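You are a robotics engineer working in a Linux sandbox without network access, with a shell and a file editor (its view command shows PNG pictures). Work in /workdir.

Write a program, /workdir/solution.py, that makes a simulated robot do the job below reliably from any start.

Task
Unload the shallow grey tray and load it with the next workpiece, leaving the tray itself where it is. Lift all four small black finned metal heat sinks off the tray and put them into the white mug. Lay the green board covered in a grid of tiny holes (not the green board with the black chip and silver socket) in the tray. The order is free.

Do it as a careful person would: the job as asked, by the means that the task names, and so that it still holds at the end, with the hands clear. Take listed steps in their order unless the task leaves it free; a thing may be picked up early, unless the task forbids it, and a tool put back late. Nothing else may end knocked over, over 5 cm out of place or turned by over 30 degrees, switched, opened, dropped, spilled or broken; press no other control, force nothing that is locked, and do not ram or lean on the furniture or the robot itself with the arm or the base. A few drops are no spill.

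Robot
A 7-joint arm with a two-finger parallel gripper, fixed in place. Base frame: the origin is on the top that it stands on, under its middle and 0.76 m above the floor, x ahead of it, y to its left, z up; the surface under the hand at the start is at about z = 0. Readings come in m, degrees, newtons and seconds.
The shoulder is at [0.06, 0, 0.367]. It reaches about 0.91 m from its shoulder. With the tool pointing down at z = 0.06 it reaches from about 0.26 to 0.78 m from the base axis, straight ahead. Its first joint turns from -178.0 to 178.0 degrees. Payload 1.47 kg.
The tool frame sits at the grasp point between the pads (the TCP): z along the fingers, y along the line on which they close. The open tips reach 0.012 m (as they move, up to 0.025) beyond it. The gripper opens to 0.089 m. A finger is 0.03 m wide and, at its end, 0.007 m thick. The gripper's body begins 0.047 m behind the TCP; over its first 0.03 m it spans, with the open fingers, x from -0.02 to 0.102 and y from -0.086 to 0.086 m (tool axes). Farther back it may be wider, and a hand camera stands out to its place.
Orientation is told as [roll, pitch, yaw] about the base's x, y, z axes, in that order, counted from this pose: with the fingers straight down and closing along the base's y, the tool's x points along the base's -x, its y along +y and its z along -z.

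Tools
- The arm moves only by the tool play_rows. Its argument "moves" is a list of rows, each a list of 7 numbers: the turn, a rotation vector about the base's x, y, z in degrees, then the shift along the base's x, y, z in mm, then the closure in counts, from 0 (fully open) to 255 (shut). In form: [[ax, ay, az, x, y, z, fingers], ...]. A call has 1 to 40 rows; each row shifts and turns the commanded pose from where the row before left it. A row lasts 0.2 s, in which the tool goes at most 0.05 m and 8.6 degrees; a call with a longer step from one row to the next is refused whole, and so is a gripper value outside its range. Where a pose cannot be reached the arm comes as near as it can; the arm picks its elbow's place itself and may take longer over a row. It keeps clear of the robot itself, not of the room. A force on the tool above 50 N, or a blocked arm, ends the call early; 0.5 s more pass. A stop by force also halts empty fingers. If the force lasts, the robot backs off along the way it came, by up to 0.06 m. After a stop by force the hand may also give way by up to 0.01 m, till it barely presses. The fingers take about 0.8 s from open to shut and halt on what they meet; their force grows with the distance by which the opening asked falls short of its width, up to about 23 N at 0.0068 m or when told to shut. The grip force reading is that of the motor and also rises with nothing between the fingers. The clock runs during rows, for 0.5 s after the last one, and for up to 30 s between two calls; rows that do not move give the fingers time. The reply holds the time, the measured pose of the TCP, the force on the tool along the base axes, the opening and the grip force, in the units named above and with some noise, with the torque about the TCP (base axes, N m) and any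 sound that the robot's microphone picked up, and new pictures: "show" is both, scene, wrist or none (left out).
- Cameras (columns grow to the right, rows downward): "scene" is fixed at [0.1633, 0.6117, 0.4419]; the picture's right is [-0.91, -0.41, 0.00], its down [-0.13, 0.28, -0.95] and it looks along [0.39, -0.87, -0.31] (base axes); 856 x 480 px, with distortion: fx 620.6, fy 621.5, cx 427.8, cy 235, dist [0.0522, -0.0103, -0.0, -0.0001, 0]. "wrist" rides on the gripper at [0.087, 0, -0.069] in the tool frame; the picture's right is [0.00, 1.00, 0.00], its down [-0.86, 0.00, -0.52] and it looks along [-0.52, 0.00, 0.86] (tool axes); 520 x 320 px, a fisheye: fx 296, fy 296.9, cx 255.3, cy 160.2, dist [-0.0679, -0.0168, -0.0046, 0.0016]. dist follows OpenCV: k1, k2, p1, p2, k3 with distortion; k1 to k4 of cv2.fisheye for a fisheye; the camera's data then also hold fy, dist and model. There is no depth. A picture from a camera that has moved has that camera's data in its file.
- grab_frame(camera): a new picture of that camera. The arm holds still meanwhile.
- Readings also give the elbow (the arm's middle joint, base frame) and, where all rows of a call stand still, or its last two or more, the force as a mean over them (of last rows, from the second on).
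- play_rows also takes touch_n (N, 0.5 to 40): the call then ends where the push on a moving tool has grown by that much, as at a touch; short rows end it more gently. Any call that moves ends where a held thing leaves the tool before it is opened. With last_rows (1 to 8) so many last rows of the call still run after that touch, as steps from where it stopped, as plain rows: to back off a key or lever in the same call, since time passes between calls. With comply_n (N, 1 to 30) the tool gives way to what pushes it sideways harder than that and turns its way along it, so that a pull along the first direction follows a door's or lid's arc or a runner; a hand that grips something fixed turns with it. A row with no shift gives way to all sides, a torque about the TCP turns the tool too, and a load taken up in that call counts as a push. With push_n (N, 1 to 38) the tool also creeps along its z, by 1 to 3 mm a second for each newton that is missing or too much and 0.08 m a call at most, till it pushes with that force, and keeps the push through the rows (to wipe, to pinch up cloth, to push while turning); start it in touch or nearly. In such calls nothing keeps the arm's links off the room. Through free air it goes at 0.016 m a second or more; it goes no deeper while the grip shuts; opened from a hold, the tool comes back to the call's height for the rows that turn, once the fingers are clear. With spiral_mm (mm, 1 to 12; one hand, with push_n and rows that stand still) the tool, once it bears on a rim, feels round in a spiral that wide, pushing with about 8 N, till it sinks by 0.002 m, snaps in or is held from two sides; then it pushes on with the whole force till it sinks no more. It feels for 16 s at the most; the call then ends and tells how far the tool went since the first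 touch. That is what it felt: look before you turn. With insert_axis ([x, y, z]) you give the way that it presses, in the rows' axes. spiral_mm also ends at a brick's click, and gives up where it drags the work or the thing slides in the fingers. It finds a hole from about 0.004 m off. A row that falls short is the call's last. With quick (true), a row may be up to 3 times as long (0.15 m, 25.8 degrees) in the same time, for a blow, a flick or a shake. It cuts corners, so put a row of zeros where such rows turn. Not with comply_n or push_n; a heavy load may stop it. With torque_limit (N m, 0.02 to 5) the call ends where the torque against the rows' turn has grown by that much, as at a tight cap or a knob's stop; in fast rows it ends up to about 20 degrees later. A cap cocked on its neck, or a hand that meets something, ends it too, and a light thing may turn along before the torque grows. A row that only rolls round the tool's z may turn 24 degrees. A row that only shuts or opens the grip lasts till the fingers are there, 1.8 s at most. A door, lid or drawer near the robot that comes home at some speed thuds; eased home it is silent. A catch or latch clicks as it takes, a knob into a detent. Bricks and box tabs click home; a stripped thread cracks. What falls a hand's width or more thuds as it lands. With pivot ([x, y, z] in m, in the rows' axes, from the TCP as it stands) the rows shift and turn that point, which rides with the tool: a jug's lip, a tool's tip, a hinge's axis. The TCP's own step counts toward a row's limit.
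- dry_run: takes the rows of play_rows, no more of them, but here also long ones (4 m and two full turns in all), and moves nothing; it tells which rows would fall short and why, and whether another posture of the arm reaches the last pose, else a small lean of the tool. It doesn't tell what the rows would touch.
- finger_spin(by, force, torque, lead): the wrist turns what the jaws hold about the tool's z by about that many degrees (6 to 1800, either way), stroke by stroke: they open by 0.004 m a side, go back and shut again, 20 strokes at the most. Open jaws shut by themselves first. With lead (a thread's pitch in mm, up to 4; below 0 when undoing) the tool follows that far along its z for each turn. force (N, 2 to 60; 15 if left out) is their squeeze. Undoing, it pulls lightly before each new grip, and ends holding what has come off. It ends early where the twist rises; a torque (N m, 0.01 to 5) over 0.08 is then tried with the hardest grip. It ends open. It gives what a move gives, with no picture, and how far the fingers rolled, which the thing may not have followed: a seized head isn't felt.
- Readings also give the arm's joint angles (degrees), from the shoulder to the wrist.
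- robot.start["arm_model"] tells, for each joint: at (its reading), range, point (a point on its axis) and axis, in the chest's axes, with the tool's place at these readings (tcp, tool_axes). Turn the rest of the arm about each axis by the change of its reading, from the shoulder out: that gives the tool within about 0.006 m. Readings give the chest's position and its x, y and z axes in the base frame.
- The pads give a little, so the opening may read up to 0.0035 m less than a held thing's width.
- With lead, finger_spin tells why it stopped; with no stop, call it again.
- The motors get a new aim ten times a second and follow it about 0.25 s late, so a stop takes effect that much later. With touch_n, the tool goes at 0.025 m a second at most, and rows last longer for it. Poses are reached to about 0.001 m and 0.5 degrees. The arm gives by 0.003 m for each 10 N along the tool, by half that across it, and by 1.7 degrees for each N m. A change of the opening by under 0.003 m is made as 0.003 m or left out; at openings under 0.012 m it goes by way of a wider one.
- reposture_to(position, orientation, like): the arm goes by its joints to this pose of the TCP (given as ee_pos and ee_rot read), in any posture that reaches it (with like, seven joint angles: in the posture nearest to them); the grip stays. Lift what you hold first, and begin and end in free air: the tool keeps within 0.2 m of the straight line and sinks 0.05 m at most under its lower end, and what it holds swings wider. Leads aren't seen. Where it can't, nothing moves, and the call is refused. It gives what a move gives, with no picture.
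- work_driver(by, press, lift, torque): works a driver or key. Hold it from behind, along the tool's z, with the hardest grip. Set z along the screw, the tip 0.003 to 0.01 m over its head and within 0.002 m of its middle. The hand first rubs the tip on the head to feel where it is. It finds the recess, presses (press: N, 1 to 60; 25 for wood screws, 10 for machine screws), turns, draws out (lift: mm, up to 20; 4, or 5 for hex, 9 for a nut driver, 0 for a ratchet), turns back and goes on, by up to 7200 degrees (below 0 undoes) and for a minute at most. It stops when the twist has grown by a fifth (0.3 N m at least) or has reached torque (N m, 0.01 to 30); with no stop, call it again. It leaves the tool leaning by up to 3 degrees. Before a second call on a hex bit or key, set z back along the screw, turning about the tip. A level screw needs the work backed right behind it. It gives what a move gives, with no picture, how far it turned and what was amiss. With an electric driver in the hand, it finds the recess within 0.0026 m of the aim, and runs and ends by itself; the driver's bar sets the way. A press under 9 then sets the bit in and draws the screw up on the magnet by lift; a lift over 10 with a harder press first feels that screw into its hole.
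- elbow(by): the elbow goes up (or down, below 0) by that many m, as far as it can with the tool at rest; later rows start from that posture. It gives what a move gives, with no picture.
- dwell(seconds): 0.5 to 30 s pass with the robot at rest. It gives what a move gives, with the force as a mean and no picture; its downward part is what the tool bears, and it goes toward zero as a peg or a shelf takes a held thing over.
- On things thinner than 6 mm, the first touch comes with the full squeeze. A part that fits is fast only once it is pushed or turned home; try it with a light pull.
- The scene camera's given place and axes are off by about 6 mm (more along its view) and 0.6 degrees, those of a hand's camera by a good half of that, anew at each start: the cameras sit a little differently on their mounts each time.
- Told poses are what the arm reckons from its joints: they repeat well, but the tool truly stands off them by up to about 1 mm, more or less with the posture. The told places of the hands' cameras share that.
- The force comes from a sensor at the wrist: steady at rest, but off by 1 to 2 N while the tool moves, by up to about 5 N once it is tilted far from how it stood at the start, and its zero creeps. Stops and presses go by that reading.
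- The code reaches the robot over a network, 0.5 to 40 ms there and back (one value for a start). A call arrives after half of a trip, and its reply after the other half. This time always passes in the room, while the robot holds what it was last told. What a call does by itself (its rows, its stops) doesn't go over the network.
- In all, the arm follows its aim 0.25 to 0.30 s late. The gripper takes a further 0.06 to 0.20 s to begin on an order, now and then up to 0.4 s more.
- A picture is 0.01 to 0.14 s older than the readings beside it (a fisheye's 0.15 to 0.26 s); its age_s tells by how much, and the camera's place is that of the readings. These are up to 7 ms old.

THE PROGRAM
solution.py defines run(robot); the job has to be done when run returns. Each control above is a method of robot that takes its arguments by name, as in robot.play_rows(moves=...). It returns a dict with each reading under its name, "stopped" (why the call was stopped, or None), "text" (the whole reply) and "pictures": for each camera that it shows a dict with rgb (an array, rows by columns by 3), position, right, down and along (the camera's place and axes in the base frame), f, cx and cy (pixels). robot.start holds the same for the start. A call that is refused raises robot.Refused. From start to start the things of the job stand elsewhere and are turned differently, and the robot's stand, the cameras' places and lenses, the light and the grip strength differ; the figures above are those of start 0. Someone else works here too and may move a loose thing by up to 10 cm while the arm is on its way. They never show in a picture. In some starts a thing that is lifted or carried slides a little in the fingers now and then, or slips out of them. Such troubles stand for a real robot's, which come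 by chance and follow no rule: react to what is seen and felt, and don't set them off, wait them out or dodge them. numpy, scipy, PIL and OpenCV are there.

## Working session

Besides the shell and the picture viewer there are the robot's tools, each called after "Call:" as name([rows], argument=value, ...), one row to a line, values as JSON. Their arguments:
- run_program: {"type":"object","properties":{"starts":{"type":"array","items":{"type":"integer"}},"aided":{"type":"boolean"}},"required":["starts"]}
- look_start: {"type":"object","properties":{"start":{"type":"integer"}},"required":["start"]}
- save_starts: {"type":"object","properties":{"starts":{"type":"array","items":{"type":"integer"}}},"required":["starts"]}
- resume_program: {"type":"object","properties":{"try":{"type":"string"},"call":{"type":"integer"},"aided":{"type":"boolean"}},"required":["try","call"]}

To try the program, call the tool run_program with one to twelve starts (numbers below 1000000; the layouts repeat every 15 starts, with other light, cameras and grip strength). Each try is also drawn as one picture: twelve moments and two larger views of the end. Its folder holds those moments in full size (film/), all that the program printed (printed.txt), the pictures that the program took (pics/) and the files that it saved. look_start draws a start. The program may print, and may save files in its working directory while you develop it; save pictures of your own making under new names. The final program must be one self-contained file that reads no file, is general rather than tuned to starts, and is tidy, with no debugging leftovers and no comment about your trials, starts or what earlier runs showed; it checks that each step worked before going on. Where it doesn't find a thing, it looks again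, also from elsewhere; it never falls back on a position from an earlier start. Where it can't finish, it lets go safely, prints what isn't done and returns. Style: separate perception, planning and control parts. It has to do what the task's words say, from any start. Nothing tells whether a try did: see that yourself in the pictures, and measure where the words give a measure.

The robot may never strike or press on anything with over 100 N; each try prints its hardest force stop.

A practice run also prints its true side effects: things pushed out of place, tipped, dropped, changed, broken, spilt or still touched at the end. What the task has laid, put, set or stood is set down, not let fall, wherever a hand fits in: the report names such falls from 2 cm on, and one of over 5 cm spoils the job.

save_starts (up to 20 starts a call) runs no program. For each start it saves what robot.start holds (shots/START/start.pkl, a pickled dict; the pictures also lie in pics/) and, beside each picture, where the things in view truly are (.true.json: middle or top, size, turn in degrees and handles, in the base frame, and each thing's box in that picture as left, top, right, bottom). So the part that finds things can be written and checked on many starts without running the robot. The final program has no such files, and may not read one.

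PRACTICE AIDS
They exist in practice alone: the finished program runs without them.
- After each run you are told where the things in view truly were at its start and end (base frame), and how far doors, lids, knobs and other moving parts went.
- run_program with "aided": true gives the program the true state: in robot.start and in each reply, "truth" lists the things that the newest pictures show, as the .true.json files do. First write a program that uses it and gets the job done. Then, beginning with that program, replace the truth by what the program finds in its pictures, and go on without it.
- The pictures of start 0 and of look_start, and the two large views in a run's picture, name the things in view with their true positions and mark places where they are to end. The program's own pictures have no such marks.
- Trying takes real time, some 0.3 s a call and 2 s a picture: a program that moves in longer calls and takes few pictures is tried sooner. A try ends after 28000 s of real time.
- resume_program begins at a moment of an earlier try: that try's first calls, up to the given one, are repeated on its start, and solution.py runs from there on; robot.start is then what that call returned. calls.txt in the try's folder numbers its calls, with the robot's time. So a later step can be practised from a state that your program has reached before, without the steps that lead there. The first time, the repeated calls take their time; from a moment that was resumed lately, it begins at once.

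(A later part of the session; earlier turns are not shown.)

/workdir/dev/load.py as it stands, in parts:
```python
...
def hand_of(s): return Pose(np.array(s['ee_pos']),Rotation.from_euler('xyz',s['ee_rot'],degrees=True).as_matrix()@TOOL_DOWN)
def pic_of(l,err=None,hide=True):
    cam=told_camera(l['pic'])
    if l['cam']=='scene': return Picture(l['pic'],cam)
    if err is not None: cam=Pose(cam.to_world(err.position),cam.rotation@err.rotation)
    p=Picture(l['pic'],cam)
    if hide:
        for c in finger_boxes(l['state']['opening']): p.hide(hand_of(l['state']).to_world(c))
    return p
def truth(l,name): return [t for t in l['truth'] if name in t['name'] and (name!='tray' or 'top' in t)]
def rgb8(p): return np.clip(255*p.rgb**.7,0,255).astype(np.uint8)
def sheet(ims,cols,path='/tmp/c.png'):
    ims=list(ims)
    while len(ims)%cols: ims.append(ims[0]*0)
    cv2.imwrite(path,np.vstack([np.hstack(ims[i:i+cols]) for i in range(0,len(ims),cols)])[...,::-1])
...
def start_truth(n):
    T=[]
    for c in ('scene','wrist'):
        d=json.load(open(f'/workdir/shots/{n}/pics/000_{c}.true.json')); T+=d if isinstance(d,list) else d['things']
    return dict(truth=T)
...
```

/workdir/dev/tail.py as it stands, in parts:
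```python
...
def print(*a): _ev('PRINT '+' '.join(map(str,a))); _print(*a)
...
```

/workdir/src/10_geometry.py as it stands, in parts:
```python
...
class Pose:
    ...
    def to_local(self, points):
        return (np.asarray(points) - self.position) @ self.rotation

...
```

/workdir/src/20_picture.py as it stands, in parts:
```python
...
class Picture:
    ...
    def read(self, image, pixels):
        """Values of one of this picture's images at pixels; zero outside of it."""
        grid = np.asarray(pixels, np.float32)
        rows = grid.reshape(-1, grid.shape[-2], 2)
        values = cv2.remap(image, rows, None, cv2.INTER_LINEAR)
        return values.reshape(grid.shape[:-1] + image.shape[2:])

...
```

```bash
cd /workdir && cat src/50_job.py; cat dev/build.sh dev/inject.sh dev/tail.py dev/load.py dev/sum.py
```

```text
# ---------------------------------------------------------------------------
# The job
# ---------------------------------------------------------------------------

SINK_COUNT = 4
HIGH, LOW = 0.155, 0.115
HELD_SINK = box_corners((-0.017, 0.017), (-0.016, 0.016), (0.008, 0.040))


class Job:
    def __init__(self, robot):
        self.arm = Arm(robot)
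        self.cameras = Cameras(self.arm)
        self.kinematics = self.arm.kinematics
        self.bench = self.tray = self.mug = None
        self.sinks_in_mug, self.board_laid = 0, False
        self.held_board = None
        self.slips, self.misses = [], []

    # Looking

    def look(self, target, side, distance, slant):
        pose = view_pose(self.cameras.mount, target, side, distance, slant)
        pose = self.kinematics.within_reach(pose, target, margin=0.02)
        if pose is None:
            raise Setback("the arm can't reach a place to look from")
        self.arm.set_opening(FULL_OPENING)
        self.arm.travel(pose, HIGH)
        if self.bench is not None:
            self.arm.swing_elbow(heading(self.bench.front))
        return self.cameras.hand()

    def look_down(self, place, distance):
        """Look from as steeply above as can be done with the wrist well bent."""
        shoulder = self.kinematics.shoulder
        slant = np.clip(100 * (0.82 - flat_distance(place, shoulder)), 0, 28)
        return self.look(place, bearing(place - shoulder), distance, slant)

    def discover_tray(self):
        """Find the tray in the scene picture or by looking round, and confirm it from above."""
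        shoulder, scene = self.kinematics.shoulder, self.cameras.scene()
        facing = bearing(self.arm.pose.position - shoulder)
        places = [tray.position for tray in find_trays(scene, np.zeros(3), 0.85)[:2]]
        places += [shoulder + 0.48 * heading(facing + angle) for angle in (0, 30, -30)]
        for place in places:
            place = at_height(place, 0.0)
            trays = find_trays(self.look(place, bearing(place - shoulder), 0.33, 20), place, 0.3)
            if trays:
                self.tray = trays[0]
                self.bench = Bench(shoulder, self.tray.position, scene.camera.position)
                return
        raise Setback("the tray was not found")

    def look_at_tray(self):
        """Find the tray again, looking across it; gives the picture."""
        for distance, offset in ((0.26, 0.0), (0.33, 0.0), (0.33, 0.1), (0.33, -0.1)):
            side = self.bench.ahead + wrap(self.tray.yaw + 90 - self.bench.ahead, 180)
            target = self.tray.position + offset * heading(self.bench.ahead)
            picture = self.look(target, side, distance, 23)
            trays = find_trays(picture, self.tray.position, 0.2)
            if trays:
                moved = flat_distance(trays[0].position, self.tray.position) > 0.03
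                self.tray = trays[0]
                if not moved:
                    return picture
        raise Setback("the tray was not found again")

    def measure_camera(self):
        """Show the open fingers against different backgrounds, till the camera is measured."""
        for angle in (-45, 45, -90, 0, 90):
            if self.cameras.shift is None:
                target = self.tray.position + 0.08 * heading(self.bench.ahead)
                self.look(target, self.bench.ahead + angle, 0.28, 15)

    def discover_mug(self):
        """Find the mug roughly, in the scene picture or else from above the tray."""
        mugs = find_mugs(self.cameras.scene(), self.tray.position, 0.5)
        for offset in (0.1, 0.25, -0.05):
            if not mugs and self.arm.held_width is None:
                target = (self.tray.position + offset * heading(self.bench.ahead)
                          - 0.15 * heading(self.bench.front))
                mugs = find_mugs(self.look(target, self.bench.front, 0.33, 35), target, 0.3)
        if not mugs:
            raise Setback("the mug was not found")
        self.mug = Pose.level(at_height(mugs[0].position, 0.0))

    def prepare(self):
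        self.discover_tray()
        self.look_at_tray()
        self.measure_camera()
        self.discover_mug()

    def untried(self, grasps):
        """The best grasp, counting against those that have missed at this place."""
        if not grasps:
            raise Setback("it lies out of reach")

        def misses(grasp):
            return sum(flat_distance(miss.position, grasp.pose.position) < 0.012
                       and np.trace(miss.rotation.T @ grasp.pose.rotation) > 2.5 for miss in self.misses)

        return min(grasps, key=lambda grasp: grasp.cost + 2.5 * misses(grasp))

    def take(self, grasp, least, most, shortfall):
        """Close in along the fingers and grip."""
        left = self.arm.feel(grasp.pose, 3.0, 0.003)
        if left > shortfall or not self.arm.grip(least, most):
            self.misses.append(grasp.pose)
            self.arm.set_opening(grasp.opening)
            self.arm.move(grasp.pose.backed(0.09), 0.02)
            raise Setback("the grasp missed")

    # The heat sinks

    def next_sink(self):
        """A heat sink that is not in the mug, and the others near it."""
        picture = self.look_at_tray()
        sinks = sinks_on(self.tray, picture)
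        if sinks:
            sinks.sort(key=lambda sink: -sink.position @ heading(self.bench.front))
            return sinks[0], sinks[1:]
        places = self.slips[::-1] + [self.tray.position, (self.tray.position + self.mug.position) / 2]
        for place in places:
            place = at_height(place, 0.015)
            pictures = [self.look(place, side, 0.25, 25) for side in (self.bench.ahead, self.bench.front)]
            fits = [sink_fit(pictures, sink.position, 0.008) for picture in pictures
                    for sink in find_sinks(picture, place, 0.16, 0.6)]
            sinks = [sink for sink in ranked(fits, 0.8, 0.5)
                     if flat_distance(sink.position, self.mug.position) > MUG_RADIUS]
            if sinks:
                return sinks[0], sinks[1:]
        return None

    def pick_sink(self, sink, others):
        obstacles = obstacle_points(self.tray, self.mug, others)
        grasp = self.untried(sink_grasps(sink, obstacles, self.bench, self.kinematics))
        self.arm.travel(grasp.pose.backed(0.11), HIGH)
        self.arm.set_opening(grasp.opening)
        self.arm.move(grasp.pose.backed(0.03), 0.02)
        seen = sink_seen_again(self.cameras.hand(), sink)
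        if seen is None:
            raise Setback("the heat sink is no longer where it was seen")
        closing = grasp.pose.rotation[:, 1]
        offset = (seen.position - sink.position) @ closing * closing
        self.take(replace(grasp, pose=grasp.pose.shifted(offset)), 0.012, 0.032, 0.007)
        self.arm.move(self.arm.pose.shifted(0.025 * UP), 0.008)

    def over_mug(self, height):
        pose = Pose(at_height(self.mug.position, height), hand_rotation(self.bench.front))
        pose = self.kinematics.within_reach(pose, at_height(self.mug.position, MUG_HEIGHT), margin=0.005)
        if pose is None:
            raise Setback("the mug stands out of reach")
        return pose

    def aim_at_mug(self):
        """Bring the hand over the mug as it stands now."""
        for _ in range(5):
            self.arm.travel(self.over_mug(HIGH), HIGH, 0.03)
            mugs = find_mugs(self.cameras.hand(HELD_SINK), self.mug.position, 0.15)
            if not mugs:
                self.arm.move(self.arm.pose.shifted(0.12 * heading(self.bench.front)), 0.03)
                self.discover_mug()
                continue
            moved = flat_distance(mugs[0].position, self.mug.position) > 0.015
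            self.mug = mugs[0]
            if not moved:
                return
        raise Setback("the mug was not found under the hand")

    def put_sink_in_mug(self):
        """Lower the heat sink as deep as the hand fits in, and let go of it there."""
        for _ in range(3):
            self.aim_at_mug()
            self.arm.move(self.over_mug(0.14), 0.015)
            self.arm.feel(self.over_mug(0.074), 2.0)
            fit = mug_fit(self.cameras.hand(HELD_SINK), self.mug)
            inside = (self.arm.pose.position[2] < 0.103 and fit.quality > 0.35
                      and flat_distance(fit.pose.position, self.arm.pose.position) < 0.02)
            if inside:
                self.arm.set_opening(self.arm.opening + 0.0045)
                self.sinks_in_mug += 1
            self.arm.move(self.over_mug(HIGH), 0.02)
            if inside:
                return
        raise Setback("the hand did not get into the mug")

    def unload_one(self):
        """Tells whether there may be more to do."""
        if self.arm.held_width is None:
            found = self.next_sink()
            if found is None:
                return False
            self.pick_sink(*found)
        self.put_sink_in_mug()
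        return self.sinks_in_mug < SINK_COUNT

    # The board

    def close_look_at_board(self, place):
        picture = self.look_down(place, 0.2)
        boards = find_boards(picture, place, 0.14)
        return (boards[0], picture) if boards else None

    def locate_board(self):
        """Search the bench for the board; gives its pose and a close picture of it."""
        ahead, front = heading(self.bench.ahead), heading(self.bench.front)
        places = self.slips[-1:] + [self.tray.position + along * ahead + across * front for along, across
                                    in ((0.28, 0), (0.05, 0), (0.38, 0), (0.25, -0.08), (-0.1, 0))]
        for place in places:
            place = at_height(place, 0.012)
            picture = self.look_down(place, 0.3)
            for board in find_boards(picture, place, 0.26)[:2]:
                found = self.close_look_at_board(at_height(board.position, 0.012))
                if found:
                    return found
        raise Setback("the perforated board was not found")

    def pick_board(self):
        """Gives the board's pose in the hand."""
        board, picture = self.locate_board()
        obstacles = obstacle_points(self.tray, self.mug, [])
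        grasp = self.untried(board_grasps(board, obstacles, self.bench, self.kinematics))
        self.arm.move(grasp.pose.backed(0.1))
        closer = self.cameras.hand()
        fit = board_fit([picture, closer], board, [0.006, 0.006, 0.006, 3, 3, 10])
        if fit.quality < 0.68:
            raise Setback("the board is no longer where it was seen")
        board = fit.pose if fit.pose.rotation[2, 2] < 0.99 else Pose.level(fit.pose.position, fit.pose.yaw)
        grasp = self.untried(board_grasps(board, obstacles, self.bench, self.kinematics))
        self.arm.set_opening(grasp.opening)
        self.arm.move(grasp.pose.backed(0.05), 0.02)
        self.take(grasp, 0.0012, 0.006, 0.009)
        self.arm.move(self.arm.pose.shifted(0.007 * heading(self.bench.front) + 0.002 * UP), 0.004)
        self.arm.move(self.arm.pose.shifted(0.07 * UP), 0.012)
        return pinched_board(board, grasp.pose)

    def lay_board(self, held):
        corners = held.to_world(box_corners(*np.outer(BOARD_HALF + 0.004, [-1, 1]), [-0.006, 0.01]))
        for aside, height in ((0.1, LOW), (0.1, HIGH), (0.0, HIGH), (0.2, HIGH)):
            pose = laying_pose(self.tray, held, self.bench)
            place = pose.position + aside * np.sign(held.position[1]) * pose.rotation[:, 1]
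            self.arm.travel(Pose(at_height(place, height), pose.rotation), LOW, 0.025)
            trays = find_trays(self.cameras.hand(corners), self.tray.position, 0.2)
            if trays:
                self.tray = trays[0]
                break
        else:
            raise Setback("the tray was not found again")
        pose = laying_pose(self.tray, held, self.bench)
        self.arm.travel(pose.shifted(0.025 * UP), LOW, 0.02)
        self.arm.feel(pose.shifted(-0.008 * UP), 2.0, 0.002)
        self.arm.set_opening(0.012)
        self.arm.move(self.arm.pose.backed(0.1), 0.02)

    def board_in_tray(self):
        picture = self.look_at_tray()
        centre = self.tray.position + (TRAY_FLOOR + BOARD_TOP) * UP
        fits = [board_fit([picture], guess, [0.006, 0.006, 0, 0, 0, 10])
                for guess in board_guesses(picture, centre, 0.08)[:4]]
        return any(within_tray(self.tray, board.to_world(BOARD_CORNERS), 0.003)
                   for board in ranked(fits, 0.4, 0.9)[:1])

    def load_board(self):
        """Tells whether there may be more to do."""
        if self.arm.held_width is None:
            self.held_board = self.pick_board()
        self.lay_board(self.held_board)
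        self.board_laid = self.board_in_tray()
        return not self.board_laid

    # Keeping at it

    def repeat(self, step, tries):
        """Run a step till it has no more to do, going on after setbacks."""
        self.slips, self.misses = [], []
        for _ in range(tries):
            try:
                if not step():
                    break
            except (Setback, self.arm.robot.Refused) as setback:
                print(f"Setback: {setback}.")
                if isinstance(setback, Slipped):
                    self.slips.append(self.arm.pose.position)
                self.get_clear()
        self.let_go()

    def get_clear(self):
        pose = self.arm.pose
        if pose.position[2] < LOW:
            self.arm.play(self.arm.rows_to(pose.backed(LOW - pose.position[2]), 0.02))

    def let_go(self):
        """Set down whatever is still in the hand, over the tray if that can be reached."""
        if self.arm.held_width is None:
            return
        with suppress(Setback):
            self.arm.travel(Pose(at_height(self.tray.position, LOW), self.arm.pose.rotation), HIGH)
        with suppress(Setback):
            self.arm.feel(Pose(at_height(self.arm.pose.position, 0.02), self.arm.pose.rotation), 2.0)
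        self.arm.set_opening(self.arm.opening + 0.008)
        self.get_clear()

    def report(self):
        if self.sinks_in_mug < SINK_COUNT:
            print(f"Not done: only {self.sinks_in_mug} of {SINK_COUNT} heat sinks are known to be in the mug.")
        if not self.board_laid:
            print("Not done: the perforated board is not in the tray.")


def run(robot):
    job = Job(robot)
    job.repeat(job.prepare, 3)
    if job.mug is not None:
        job.repeat(job.unload_one, 14)
        job.repeat(job.load_board, 6)
    job.report()
#!/bin/bash
cd /workdir; cat src/*.py > solution.py; [ "$1" = dev ] && cat dev/tail.py >> solution.py; python -c "import ast;ast.parse(open('solution.py').read())"; wc -l solution.py
#!/bin/bash
# inject.sh "(1,3,5,7)" "(1,)" seed [sinkspan] [boardspan]
cd /workdir; sed -i "s/^_DROPS=.*/_DROPS=dict(sink=$1,board=$2); _SPAN=dict(sink=${4:-(0.03,0.40)},board=${5:-(0.03,0.48)}); _SEED=$3; _AFTER=False/" dev/tail.py; dev/build.sh dev


# ---- development recorder ----
import pickle as _pk, traceback as _tb
_DROPS=dict(sink=(1,3,5,7),board=(1,)); _SPAN=dict(sink=(0.03,0.40),board=(0.03,0.48)); _SEED=1; _AFTER=False
_LOG=[]; _EV=[]; _ST={}
def _fmt(v):
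    if isinstance(v,Pose): return f"P({v.position[0]:.4f},{v.position[1]:.4f},{v.position[2]:.4f} y{v.yaw:.0f} t{np.degrees(np.arccos(np.clip(abs(v.rotation[2,2]),0,1))):.0f})"
    if isinstance(v,Fit): return f"F({_fmt(v.pose)} q{v.quality:.2f} v{v.visible:.2f})"
    if isinstance(v,(list,tuple)): return '['+' '.join(map(_fmt,v))+']'
    if isinstance(v,np.ndarray): return str(np.round(v,4)) if v.size<8 else 'arr'
    if isinstance(v,float): return f"{v:.4f}"
    if isinstance(v,Picture): return 'pic'
    if 'Grasp' in type(v).__name__: return f"G({_fmt(v.pose)} o{v.opening:.3f} c{v.cost:.2f})"
    return str(v)[:60]
def _ev(s): _EV.append(f"[{_ST.get('n',0)} t{_ST.get('s',{}).get('clock',0):.0f} p{len(_LOG)-1}] {s}")
class _Rec:
    def __init__(s,r): s.r=r; s.start=r.start; s.Refused=r.Refused; _ST['s']={k:v for k,v in r.start.items() if k!='pictures'}; _ST['n']=0
    def __getattr__(s,n):
        def f(**k):
            hit=False
            if n=='play_rows' and _ST.get('drop') is not None:
                rows=k['moves']
                if rows[0][6]<255: _ST['drop']=None
                else:
                    for i,row in enumerate(rows):
                        _ST['drop']-=np.linalg.norm(row[3:6])/1000
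                        if _ST['drop']<0:
                            c=int(255*(1-(_ST['s']['opening']+0.012)/0.0895)); hit=True; _ST['drop']=None
                            k=dict(moves=rows[:i]+[q[:6]+[c] for q in rows[i:i+2]]+[[0]*6+[c]]*3+[[0]*6+[255]]*5); break
            r=getattr(s.r,n)(**k); _ST['n']+=1
            if hit: r=dict(r,stopped='INJECTED the held thing left the tool')
            if n=='grab_frame':
                import sys; fr=sys._getframe(); names=[]
                while fr: names.append(fr.f_code.co_name); fr=fr.f_back
                tag=[x for x in names if x not in('f','grab','hand','scene','look','g')][0]
                _LOG.append(dict(tag=tag,cam=k['camera'],pic=r['pictures'][k['camera']],state=_ST['s'],truth=r.get('truth'),call=_ST['n']))
            elif 'ee_pos' in r:
                _ST['s']={a:b for a,b in r.items() if a!='pictures'}
                if r.get('stopped') or n=='reposture_to': _ev(f"{n} {(r.get('stopped') or '')[:70]} at {np.round(r['ee_pos'],3)} o={r['opening']} elbow {np.round(r['elbow'],2)}")
            return r
        return f
def _spy(owner,name):
    o=owner[name] if isinstance(owner,dict) else getattr(owner,name)
    def g(*a,**k):
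        import sys; top=sys._getframe(1).f_code.co_name
        r=o(*a,**k)
        if top not in('<listcomp>','sinks_on','find_sinks','find_mugs','find_boards','find_trays'): _ev(f"{name} -> {_fmt(r)}"+(f" o={a[0].opening}" if name=='grip' else ''))
        return r
    if isinstance(owner,dict): owner[name]=g
    else: setattr(owner,name,g)
for _n in 'sink_seen_again sinks_on find_trays find_mugs find_sinks find_boards sink_fit mug_fit board_fit camera_shift'.split(): _spy(globals(),_n)
for _c,_n in ((Job,'untried'),(Job,'board_in_tray'),(Arm,'feel'),(Arm,'grip')): _spy(_c,_n)
_grip=Arm.grip
def _grip2(s,a,b):
    ok=_grip(s,a,b); kind='sink' if a>0.01 else 'board'; _ST[kind]=_ST.get(kind,0)+ok
    rng=_ST.setdefault('rng',np.random.default_rng(int(abs(s.robot.start['pictures']['scene']['position'][0])*1e6)+_SEED))
    if ok and _ST[kind] in _DROPS[kind]: _ST['drop']=rng.uniform(*_SPAN[kind])
    return ok
Arm.grip=_grip2
_rep=Job.report
def _rep2(s):
    _rep(s)
    if _AFTER and s.bench:
        s.look_down(s.tray.position+0.35*heading(s.bench.ahead)-0.05*heading(s.bench.front),0.3)
Job.report=_rep2
_print=print
def print(*a): _ev('PRINT '+' '.join(map(str,a))); _print(*a)
_run=run
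def run(robot):
    try: _run(_Rec(robot))
    except Exception: _ev(_tb.format_exc()); raise
    finally:
        _ev('END'); _pk.dump(_LOG,open('log.pkl','wb')); open('events.txt','w').write('\n'.join(_EV)+'\n')
import glob,pickle,json,time,sys
for f in sorted(glob.glob('/workdir/src/*.py')): exec(compile(open(f).read(),f,'exec'))
np.set_printoptions(precision=3,suppress=True,linewidth=200)
def hand_of(s): return Pose(np.array(s['ee_pos']),Rotation.from_euler('xyz',s['ee_rot'],degrees=True).as_matrix()@TOOL_DOWN)
def pic_of(l,err=None,hide=True):
    cam=told_camera(l['pic'])
    if l['cam']=='scene': return Picture(l['pic'],cam)
    if err is not None: cam=Pose(cam.to_world(err.position),cam.rotation@err.rotation)
    p=Picture(l['pic'],cam)
    if hide:
        for c in finger_boxes(l['state']['opening']): p.hide(hand_of(l['state']).to_world(c))
    return p
def truth(l,name): return [t for t in l['truth'] if name in t['name'] and (name!='tray' or 'top' in t)]
def rgb8(p): return np.clip(255*p.rgb**.7,0,255).astype(np.uint8)
def sheet(ims,cols,path='/tmp/c.png'):
    ims=list(ims)
    while len(ims)%cols: ims.append(ims[0]*0)
    cv2.imwrite(path,np.vstack([np.hstack(ims[i:i+cols]) for i in range(0,len(ims),cols)])[...,::-1])
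def crop(p,pts,size=300,margin=12,col=(255,255,0),extra=None):
    px=p.project(pts); c=(px.min(0)+px.max(0))/2; h=(px.max(0)-px.min(0)).max()/2+margin; k=size/(2*h)
    M=np.array([[k,0,size/2-k*c[0]],[0,k,size/2-k*c[1]]]); im=cv2.warpAffine(rgb8(p),M,(size,size),flags=cv2.INTER_CUBIC)
    for q in px@M[:,:2].T+M[:,2]: cv2.circle(im,tuple(int(round(v*16)) for v in q),14,col,-1,cv2.LINE_AA,4)
    if extra: cv2.putText(im,extra,(4,16),0,.5,(255,0,255),2)
    return im
def shift_of(L):
    return Pose.level(camera_shift([(l['pic'],hand_of(l['state'])) for l in L[:4]]))
def mugc(m): return at_height(np.array(m['centre'])-0.019*heading(m['yaw']),0)
def old_logs(): return {n:pickle.load(open(f'/workdir/runs/007_start{n}/log.pkl','rb')) for n in (0,1,3,4,5,6,7,8)}
def start_truth(n):
    T=[]
    for c in ('scene','wrist'):
        d=json.load(open(f'/workdir/shots/{n}/pics/000_{c}.true.json')); T+=d if isinstance(d,list) else d['things']
    return dict(truth=T)
def run_logs(*pats):
    for pat in pats:
        for d in sorted(glob.glob(f'/workdir/runs/{pat}')):
            L=pickle.load(open(d+'/log.pkl','rb')); W=[l for l in L if l['cam']=='wrist']
            for k in range(3,len(W)):
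                s=camera_shift([(l['pic'],hand_of(l['state'])) for l in W[:k] if l['state']['opening']>0.088])
                if s is not None: break
            yield d.split('/')[-1],L,Pose.level(s)
def true_tray(l):
    T=truth(l,'tray'); return Pose.level(at_height(T[0]['top'],0),T[0]['yaw']) if T else None
"""Short digest of a batch: python dev/sum.py 011"""
exec(open('/workdir/dev/load.py').read())
import re
for d in sorted(glob.glob(f'/workdir/runs/{sys.argv[1]}_start*'),key=lambda d:int(d.split('start')[-1])):
    ev=open(d+'/events.txt').read().splitlines(); L=pickle.load(open(d+'/log.pkl','rb'))
    car=[t for l in L for t in l['truth'] or [] if 'carton' in t['name']]
    q=[re.findall(r'q(\d\.\d+)',e)[0] for e in ev if 'board_fit' in e]
    print(d.split('_')[-1],'repost',sum('reposture' in e for e in ev),'minj6',round(min(l['state']['joint angles'][5] for l in L[3:])),'boardq',q,
          'carton',(round(1000*np.linalg.norm(np.subtract(car[-1]['centre'],car[0]['centre']))),round(wrap(car[-1]['yaw']-car[0]['yaw']))) if car else None)
    for e in ev:
        if ('PRINT' in e and 'slipped' not in e) or 'left the tool' in e or 'Trace' in e: print('    ',re.sub(r'play_rows|stopped in row|; the commanded pose is|elbow.*','',e)[:130])
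```

```bash
cd /workdir && python dev/sum.py 012; ls runs/012_start2; ls runs | tail -30; python - <<'E'
exec(open('dev/load.py').read())
T=start_truth(2)['truth']
for t in T: print(t)
E
```

```text
start0 repost 4 minj6 7 boardq ['0.82'] carton (0, 0)
     [26 t40 p6]  INJECTED the held thing left the tool at [ 0.462 -0.066  0.155] o=0.0 
     [36 t54 p8] PRINT Setback: the heat sink is no longer where it was seen.
     [75 t111 p14]  INJECTED the held thing left the tool at [ 0.473 -0.124  0.155] o=0.0 
     [113 t167 p20]  INJECTED the held thing left the tool at [ 0.482 -0.16   0.155] o=0.0 
     [137 t202 p26] PRINT Setback: the grasp missed.
     [190 t289 p40]  INJECTED the held thing left the tool at [ 0.506 -0.013  0.115] o=0.0 
     [220 t327 p48] PRINT Setback: the perforated board was not found.
     [243 t357 p55] PRINT Setback: the perforated board was not found.
     [261 t383 p61] PRINT Setback: the perforated board was not found.
     [289 t420 p69] PRINT Setback: the perforated board was not found.
     [317 t458 p77] PRINT Setback: the perforated board was not found.
     [317 t458 p77] PRINT Not done: only 2 of 4 heat sinks are known to be in the mug.
     [317 t458 p77] PRINT Not done: the perforated board is not in the tray.
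start2 repost 2 minj6 26 boardq ['0.84', '0.78', '0.77', '0.78', '0.76', '0.78'] carton (0, 0)
     [26 t39 p6]  INJECTED the held thing left the tool at [ 0.629 -0.212  0.156] o=0.0 
     [67 t100 p13]  INJECTED the held thing left the tool at [ 0.608 -0.209  0.154] o=0.0 
     [135 t208 p29]  INJECTED the held thing left the tool at [ 0.675 -0.011  0.114] o=0.0 
     [154 t239 p32]   5: the held thing left the tool  at [ 0.604 -0.009  0.115] o=0.0 
     [170 t262 p35] PRINT Setback: the grasp missed.
     [186 t286 p38] PRINT Setback: the grasp missed.
     [202 t308 p41] PRINT Setback: the grasp missed.
     [218 t331 p44] PRINT Setback: the grasp missed.
     [218 t331 p44] PRINT Not done: only 2 of 4 heat sinks are known to be in the mug.
     [218 t331 p44] PRINT Not done: the perforated board is not in the tray.
start3 repost 2 minj6 23 boardq ['0.84', '0.79', '0.81', '0.79', '0.79', '0.80'] carton (0, 0)
     [29 t39 p7]  INJECTED the held thing left the tool at [0.409 0.319 0.155] o=0.0 
     [38 t52 p9] PRINT Setback: the heat sink is no longer where it was seen.
     [74 t105 p15] PRINT Setback: the grasp missed.
     [86 t121 p17] PRINT Setback: the grasp missed.
     [98 t135 p19] PRINT Setback: the grasp missed.
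     [110 t151 p21] PRINT Setback: the grasp missed.
     [122 t168 p23] PRINT Setback: the grasp missed.
     [134 t186 p25] PRINT Setback: the grasp missed.
     [146 t202 p27] PRINT Setback: the grasp missed.
     [159 t218 p29] PRINT Setback: the grasp missed.
     [171 t236 p31] PRINT Setback: the grasp missed.
     [183 t252 p33] PRINT Setback: the grasp missed.
     [195 t268 p35] PRINT Setback: the grasp missed.
     [217 t303 p39]  INJECTED the held thing left the tool at [0.344 0.33  0.116] o=0.0 
     [234 t327 p42] PRINT Setback: the grasp missed.
     [250 t350 p45] PRINT Setback: the grasp missed.
     [266 t372 p48] PRINT Setback: the grasp missed.
     [282 t399 p51] PRINT Setback: the grasp missed.
     [300 t426 p54] PRINT Setback: the grasp missed.
     [300 t426 p54] PRINT Not done: only 1 of 4 heat sinks are known to be in the mug.
     [300 t426 p54] PRINT Not done: the perforated board is not in the tray.
start4 repost 1 minj6 26 boardq ['0.84', '0.79', '0.76', '0.42', '0.56', '0.22'] carton (0, 0)
     [26 t38 p6]  INJECTED the held thing left the tool at [ 0.589 -0.12   0.155] o=0.0 
     [59 t86 p12] PRINT Setback: the heat sink is no longer where it was seen.
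     [76 t110 p14]  INJECTED the held thing left the tool at [ 0.569 -0.108  0.155] o=0.0 
     [177 t253 p34]  INJECTED the held thing left the tool at [ 0.521 -0.006  0.115] o=0.0 
start7 repost 12 minj6 19 boardq ['0.86'] carton (0, 0)
     [26 t37 p6]  INJECTED the held thing left the tool at [0.547 0.262 0.154] o=0.0 
     [64 t95 p12]  INJECTED the held thing left the tool at [0.567 0.237 0.154] o=0.0 
     [118 t172 p24] PRINT Setback: the grasp missed.
     [179 t261 p38] PRINT Setback: the grasp missed.
     [212 t309 p46] PRINT Setback: the grasp missed.
     [244 t359 p54] PRINT Setback: the grasp missed.
     [276 t405 p62] PRINT Setback: the grasp missed.
     [308 t456 p70] PRINT Setback: the grasp missed.
     [340 t501 p78] PRINT Setback: the grasp missed.
     [372 t552 p86] PRINT Setback: the grasp missed.
     [404 t601 p94] PRINT Setback: the grasp missed.
     [423 t630 p97]  INJECTED the held thing left the tool at [0.52  0.498 0.11 ] o=0.0 
     [444 t660 p103] PRINT Setback: the perforated board was not found.
     [462 t684 p109] PRINT Setback: the perforated board was not found.
     [480 t708 p115] PRINT Setback: the perforated board was not found.
     [503 t740 p122] PRINT Setback: the perforated board was not found.
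     [526 t772 p129] PRINT Setback: the perforated board was not found.
     [526 t772 p129] PRINT Not done: only 3 of 4 heat sinks are known to be in the mug.
     [526 t772 p129] PRINT Not done: the perforated board is not in the tray.
calls.txt
events.txt
film
film.png
log.pkl
pics
printed.txt
solution.py
007_start6
007_start7
007_start8
008_start0
008_start1
008_start2
009_start0
009_start1
009_start2
010_start10
010_start11
010_start12
010_start13
010_start14
010_start15
010_start16
010_start17
010_start18
010_start9
011_start17
011_start3
011_start30
011_start4
011_start5
011_start6
012_start0
012_start2
012_start3
012_start4
012_start7
{'name': 'heat sink', 'centre': [0.53, 0.043, 0.012], 'size': [0.023, 0.025, 0.016], 'yaw': -180.0, 'tilt': 0, 'foot_top_z': [0.004, 0.02], 'box': [404, 412, 431, 439]}
{'name': 'mug', 'centre': [0.646, -0.269, 0.048], 'size': [0.116, 0.078, 0.095], 'yaw': -30.0, 'tilt': 0, 'foot_top_z': [0.0, 0.095], 'handles': [[0.692, -0.296, 0.056]], 'box': [398, 260, 455, 332]}
{'name': 'heat sink', 'centre': [0.53, 0.008, 0.012], 'size': [0.023, 0.025, 0.016], 'yaw': -180.0, 'tilt': 0, 'foot_top_z': [0.004, 0.02], 'box': [416, 398, 441, 424]}
{'name': 'heat sink', 'centre': [0.53, -0.028, 0.012], 'size': [0.023, 0.025, 0.016], 'yaw': -180.0, 'tilt': 0, 'foot_top_z': [0.004, 0.02], 'box': [427, 384, 451, 409]}
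{'name': 'heat sink', 'centre': [0.53, -0.063, 0.012], 'size': [0.023, 0.025, 0.016], 'yaw': -180.0, 'tilt': 0, 'foot_top_z': [0.004, 0.02], 'box': [437, 372, 460, 395]}
{'name': 'perforated prototyping board', 'centre': [0.897, -0.02, 0.013], 'size': [0.054, 0.064, 0.013], 'yaw': -171.0, 'tilt': 0, 'foot_top_z': [0.007, 0.02], 'box': [161, 336, 222, 365]}
{'name': 'grey battery tray', 'top': [0.53, -0.01, 0.003], 'size': [0.136, 0.068], 'yaw': -90.0}
{'name': 'blue case latch', 'centre': [0.735, 0.051, 0.036], 'handles': [[0.734, 0.055, 0.039]], 'moves': 'turns', 'axis': [-0.99, -0.12, 0.0], 'pivot': [0.735, 0.048, 0.031], 'now': 24.0, 'shut_open': [0.0, 168.0], 'box': [247, 371, 273, 386]}
{'name': 'white mini breadboard', 'centre': [0.693, -0.042, 0.006], 'size': [0.035, 0.046, 0.008], 'yaw': -177.0, 'tilt': 0, 'foot_top_z': [0.002, 0.011], 'box': [309, 360, 348, 384]}
{'name': 'jumper wire bag', 'centre': [0.756, -0.098, 0.023], 'size': [0.117, 0.04, 0.007], 'yaw': -173.0, 'tilt': 11, 'foot_top_z': [0.016, 0.031], 'box': [269, 332, 350, 346]}
{'name': 'clear parts case', 'centre': [0.733, -0.014, 0.019], 'size': [0.187, 0.117, 0.038], 'yaw': -173.0, 'tilt': 0, 'foot_top_z': [0.0, 0.038], 'box': [202, 330, 362, 407]}
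{'name': 'micro servo bag', 'centre': [0.787, -0.103, 0.032], 'size': [0.063, 0.067, 0.013], 'yaw': -91.0, 'tilt': 11, 'foot_top_z': [0.018, 0.045], 'box': [261, 319, 321, 338]}
{'name': 'buzzer bag', 'centre': [0.706, 0.011, 0.006], 'size': [0.039, 0.06, 0.008], 'yaw': -87.0, 'tilt': 0, 'foot_top_z': [0.002, 0.01], 'box': [270, 380, 324, 402]}
{'name': 'usb lead bag', 'centre': [0.762, -0.127, 0.027], 'size': [0.159, 0.097, 0.033], 'yaw': -173.0, 'tilt': 7, 'foot_top_z': [-0.001, 0.054], 'box': [271, 310, 362, 343]}
{'name': 'battery holder bag', 'centre': [0.626, -0.125, 0.008], 'size': [0.085, 0.119, 0.017], 'yaw': 13.0, 'tilt': 0, 'foot_top_z': [0.0, 0.017], 'box': [361, 334, 434, 379]}
{'name': 'parts case lid', 'centre': [0.756, -0.13, 0.015], 'handles': [[0.719, -0.194, 0.006]], 'moves': 'turns', 'axis': [0.99, 0.12, 0.0], 'pivot': [0.75, -0.073, 0.038], 'now': 191.4, 'shut_open': [0.0, 194.0], 'box': [251, 315, 384, 351]}
{'name': 'heat sink', 'centre': [0.53, 0.043, 0.012], 'size': [0.023, 0.025, 0.016], 'yaw': -180.0, 'tilt': 0, 'foot_top_z': [0.004, 0.02], 'box': [318, -39, 350, -16]}
{'name': 'mug', 'centre': [0.646, -0.269, 0.048], 'size': [0.116, 0.078, 0.095], 'yaw': -30.0, 'tilt': 0, 'foot_top_z': [0.0, 0.095], 'handles': [[0.692, -0.296, 0.056]], 'box': [29, 29, 123, 131]}
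{'name': 'heat sink', 'centre': [0.53, 0.008, 0.012], 'size': [0.023, 0.025, 0.016], 'yaw': -180.0, 'tilt': 0, 'foot_top_z': [0.004, 0.02], 'box': [290, -42, 318, -21]}
{'name': 'heat sink', 'centre': [0.53, -0.028, 0.012], 'size': [0.023, 0.025, 0.016], 'yaw': -180.0, 'tilt': 0, 'foot_top_z': [0.004, 0.02], 'box': [260, -43, 284, -23]}
{'name': 'heat sink', 'centre': [0.53, -0.063, 0.012], 'size': [0.023, 0.025, 0.016], 'yaw': -180.0, 'tilt': 0, 'foot_top_z': [0.004, 0.02], 'box': [226, -43, 251, -23]}
{'name': 'perforated prototyping board', 'centre': [0.897, -0.02, 0.013], 'size': [0.054, 0.064, 0.013], 'yaw': -171.0, 'tilt': 0, 'foot_top_z': [0.007, 0.02], 'box': [248, 209, 294, 242]}
{'name': 'grey battery tray', 'top': [0.53, -0.01, 0.003], 'size': [0.136, 0.068], 'yaw': -90.0}
{'name': 'blue case latch', 'centre': [0.735, 0.051, 0.036], 'handles': [[0.734, 0.055, 0.039]], 'moves': 'turns', 'axis': [-0.99, -0.12, 0.0], 'pivot': [0.735, 0.048, 0.031], 'now': 24.0, 'shut_open': [0.0, 168.0], 'box': [328, 126, 339, 151]}
{'name': 'white mini breadboard', 'centre': [0.693, -0.042, 0.006], 'size': [0.035, 0.046, 0.008], 'yaw': -177.0, 'tilt': 0, 'foot_top_z': [0.002, 0.011], 'box': [237, 82, 277, 113]}
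{'name': 'jumper wire bag', 'centre': [0.756, -0.098, 0.023], 'size': [0.117, 0.04, 0.007], 'yaw': -173.0, 'tilt': 11, 'foot_top_z': [0.016, 0.031], 'box': [193, 105, 233, 185]}
{'name': 'clear parts case', 'centre': [0.733, -0.014, 0.019], 'size': [0.187, 0.117, 0.038], 'yaw': -173.0, 'tilt': 0, 'foot_top_z': [0.0, 0.038], 'box': [222, 58, 331, 203]}
{'name': 'micro servo bag', 'centre': [0.787, -0.103, 0.032], 'size': [0.063, 0.067, 0.013], 'yaw': -91.0, 'tilt': 11, 'foot_top_z': [0.018, 0.045], 'box': [188, 148, 234, 197]}
{'name': 'buzzer bag', 'centre': [0.706, 0.011, 0.006], 'size': [0.039, 0.06, 0.008], 'yaw': -87.0, 'tilt': 0, 'foot_top_z': [0.002, 0.01], 'box': [284, 84, 316, 129]}
{'name': 'usb lead bag', 'centre': [0.762, -0.127, 0.027], 'size': [0.159, 0.097, 0.033], 'yaw': -173.0, 'tilt': 7, 'foot_top_z': [-0.001, 0.054], 'box': [159, 93, 218, 205]}
{'name': 'battery holder bag', 'centre': [0.626, -0.125, 0.008], 'size': [0.085, 0.119, 0.017], 'yaw': 13.0, 'tilt': 0, 'foot_top_z': [0.0, 0.017], 'box': [130, 5, 243, 84]}
{'name': 'parts case lid', 'centre': [0.756, -0.13, 0.015], 'handles': [[0.719, -0.194, 0.006]], 'moves': 'turns', 'axis': [0.99, 0.12, 0.0], 'pivot': [0.75, -0.073, 0.038], 'now': 191.4, 'shut_open': [0.0, 194.0], 'box': [144, 84, 242, 205]}
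```

View /workdir/start0/pics/000_scene.png

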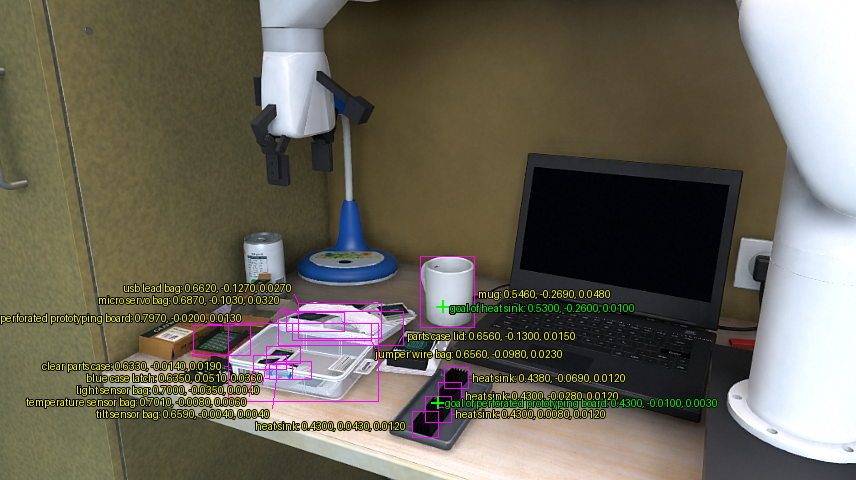

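```bash
cd /workdir && cat > /tmp/depth.py <<'E'
exec(open('dev/load.py').read())
for d in sorted(glob.glob('/workdir/runs/0[01][0189]_start*')):
    try: L=pickle.load(open(d+'/log.pkl','rb'))
    except Exception: continue
    ev=open(d+'/events.txt').read().splitlines()
    sl=[e[:110] for e in ev if 'left the tool' in e]
    out=''
    for l in L:
        if l['tag']=='lay_board' and l['truth']:
            T=truth(l,'perforated')
            if T:
                h=hand_of(l['state']); c=h.to_local(T[0]['centre']); out+=f" c{np.round(c*1000,1)} tilt{T[0]['tilt']} o{l['state']['opening']} htilt{np.degrees(np.arccos(-h.rotation[2,2])):.0f}"
    print(d.split('/')[-1],out,sl)
E
python /tmp/depth.py
```

```text
008_start0  c[ 0.  24.2 22.9] tilt1 o0.0024 htilt0 []
008_start1  c[ 1.  24.5 24. ] tilt1 o0.0023 htilt0 c[ 0.5 24.8 23.8] tilt0 o0.0023 htilt0 []
008_start2  c[-0.1 24.4 28.4] tilt3 o0.0026 htilt0 c[-0.2 24.5 28.8] tilt3 o0.0026 htilt0 []
009_start0  c[-0.3 24.1 23. ] tilt1 o0.0024 htilt0 []
009_start1  c[ 0.9 24.5 22.7] tilt1 o0.0027 htilt0 c[ 0.7 24.7 22.8] tilt2 o0.0027 htilt0 c[ 0.8 24.5 22.7] tilt2 o0.0027 htilt0 []
009_start2  c[ 0.8 24.3 26.9] tilt0 o0.0023 htilt0 c[ 0.6 23.8 26.4] tilt0 o0.0023 htilt0 []
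010_start10  c[ 0.9 25.  24.5] tilt1 o0.0024 htilt0 []
010_start11  c[-0.3 24.2 22.8] tilt1 o0.0028 htilt0 []
010_start12  c[-0.  24.5 23.6] tilt0 o0.0023 htilt0 []
010_start13  c[ 0.8 24.1 24.1] tilt1 o0.0023 htilt0 c[ 1.  25.  26.5] tilt0 o0.0023 htilt0 []
010_start14  c[ 0.6 25.  24.6] tilt1 o0.0023 htilt0 c[-0.5 24.8 25.9] tilt0 o0.0023 htilt0 []
010_start15  c[ 1.2 25.  23.5] tilt0 o0.0024 htilt0 c[ 0.4 24.5 23.5] tilt1 o0.0024 htilt0 c[ 0.8 24.  23.8] tilt0 o0.0024 htilt0 c[ 1.6 24.6 25.9] tilt0 o0.0024 htilt0 []
010_start16  c[ 0.9 24.4 24. ] tilt0 o0.0024 htilt0 []
010_start17  ['[139 t191 p25] play_rows stopped in row 5: the held thing left the tool; the commanded pose is  at [ 0.826 -0.']
010_start18  c[ 1.6 24.  27.6] tilt3 o0.0029 htilt0 c[-1.  24.8 26.1] tilt0 o0.0024 htilt0 []
010_start9  c[ 0.3 25.  24.9] tilt1 o0.0023 htilt0 []
011_start17  c[ 2.7 24.7 25.9] tilt3 o0.0023 htilt0 []
011_start3  c[ 0.4 24.2 22.5] tilt2 o0.0024 htilt0 []
011_start30  c[ 0.1 24.4 24.8] tilt0 o0.0024 htilt0 []
011_start4  c[-2.9 25.3 24.6] tilt3 o0.0024 htilt0 []
011_start5  c[ 0.2 24.6 23.8] tilt2 o0.0026 htilt0 []
011_start6  c[ 1.9 24.5 23.7] tilt3 o0.0024 htilt0 []
```

```bash
cd /workdir && grep -l "" runs/*/printed.txt | wc -l; grep -i -H "slip\|left the tool" runs/00*/printed.txt runs/01[01]*/printed.txt | cut -c1-160; grep -H "left the tool" runs/00*/events.txt runs/01[01]*/events.txt | cut -c1-200; ls runs | cut -d_ -f1 | uniq -c; grep -H "left the tool" runs/00[1-7]*/calls.txt | cut -c1-200
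```

```text
28
runs/007_start1/printed.txt:STOP stopped in row 9: the held thing left the tool; the commanded pose is now the measured one [0.4348 0.4079 0.1207] 0.0 ['chest a
runs/010_start17/printed.txt:Setback: it slipped out of the fingers.
runs/010_start17/events.txt:[139 t191 p25] play_rows stopped in row 5: the held thing left the tool; the commanded pose is  at [ 0.826 -0.033  0.111] o=0.0 elbow [0.34 0.05 0.45]
      1 003
      1 004
      1 005
      1 006
      8 007
      3 008
      3 009
     10 010
      6 011
      5 012
```

```bash
cd /workdir && cat > /tmp/v.py <<'E'
exec(open('dev/load.py').read())
ims=[]
for name,idx in (('012_start0',[42,43]),('012_start7',[99,100]),('012_start2',[34,35]),('012_start3',[41,42])):
    L=pickle.load(open(f'runs/{name}/log.pkl','rb'))
    for i in idx:
        l=L[i]; im=rgb8(pic_of(l)).copy(); T=truth(l,'perforated')
        cv2.putText(im,f"{name} {i} {l['tag']} "+(f"t{T[0]['tilt']} {T[0]['centre']}" if T else ''),(4,14),0,.4,(255,0,255),1); ims.append(im)
sheet(ims,2)
E
python /tmp/v.py
```

```text
(no output)
```

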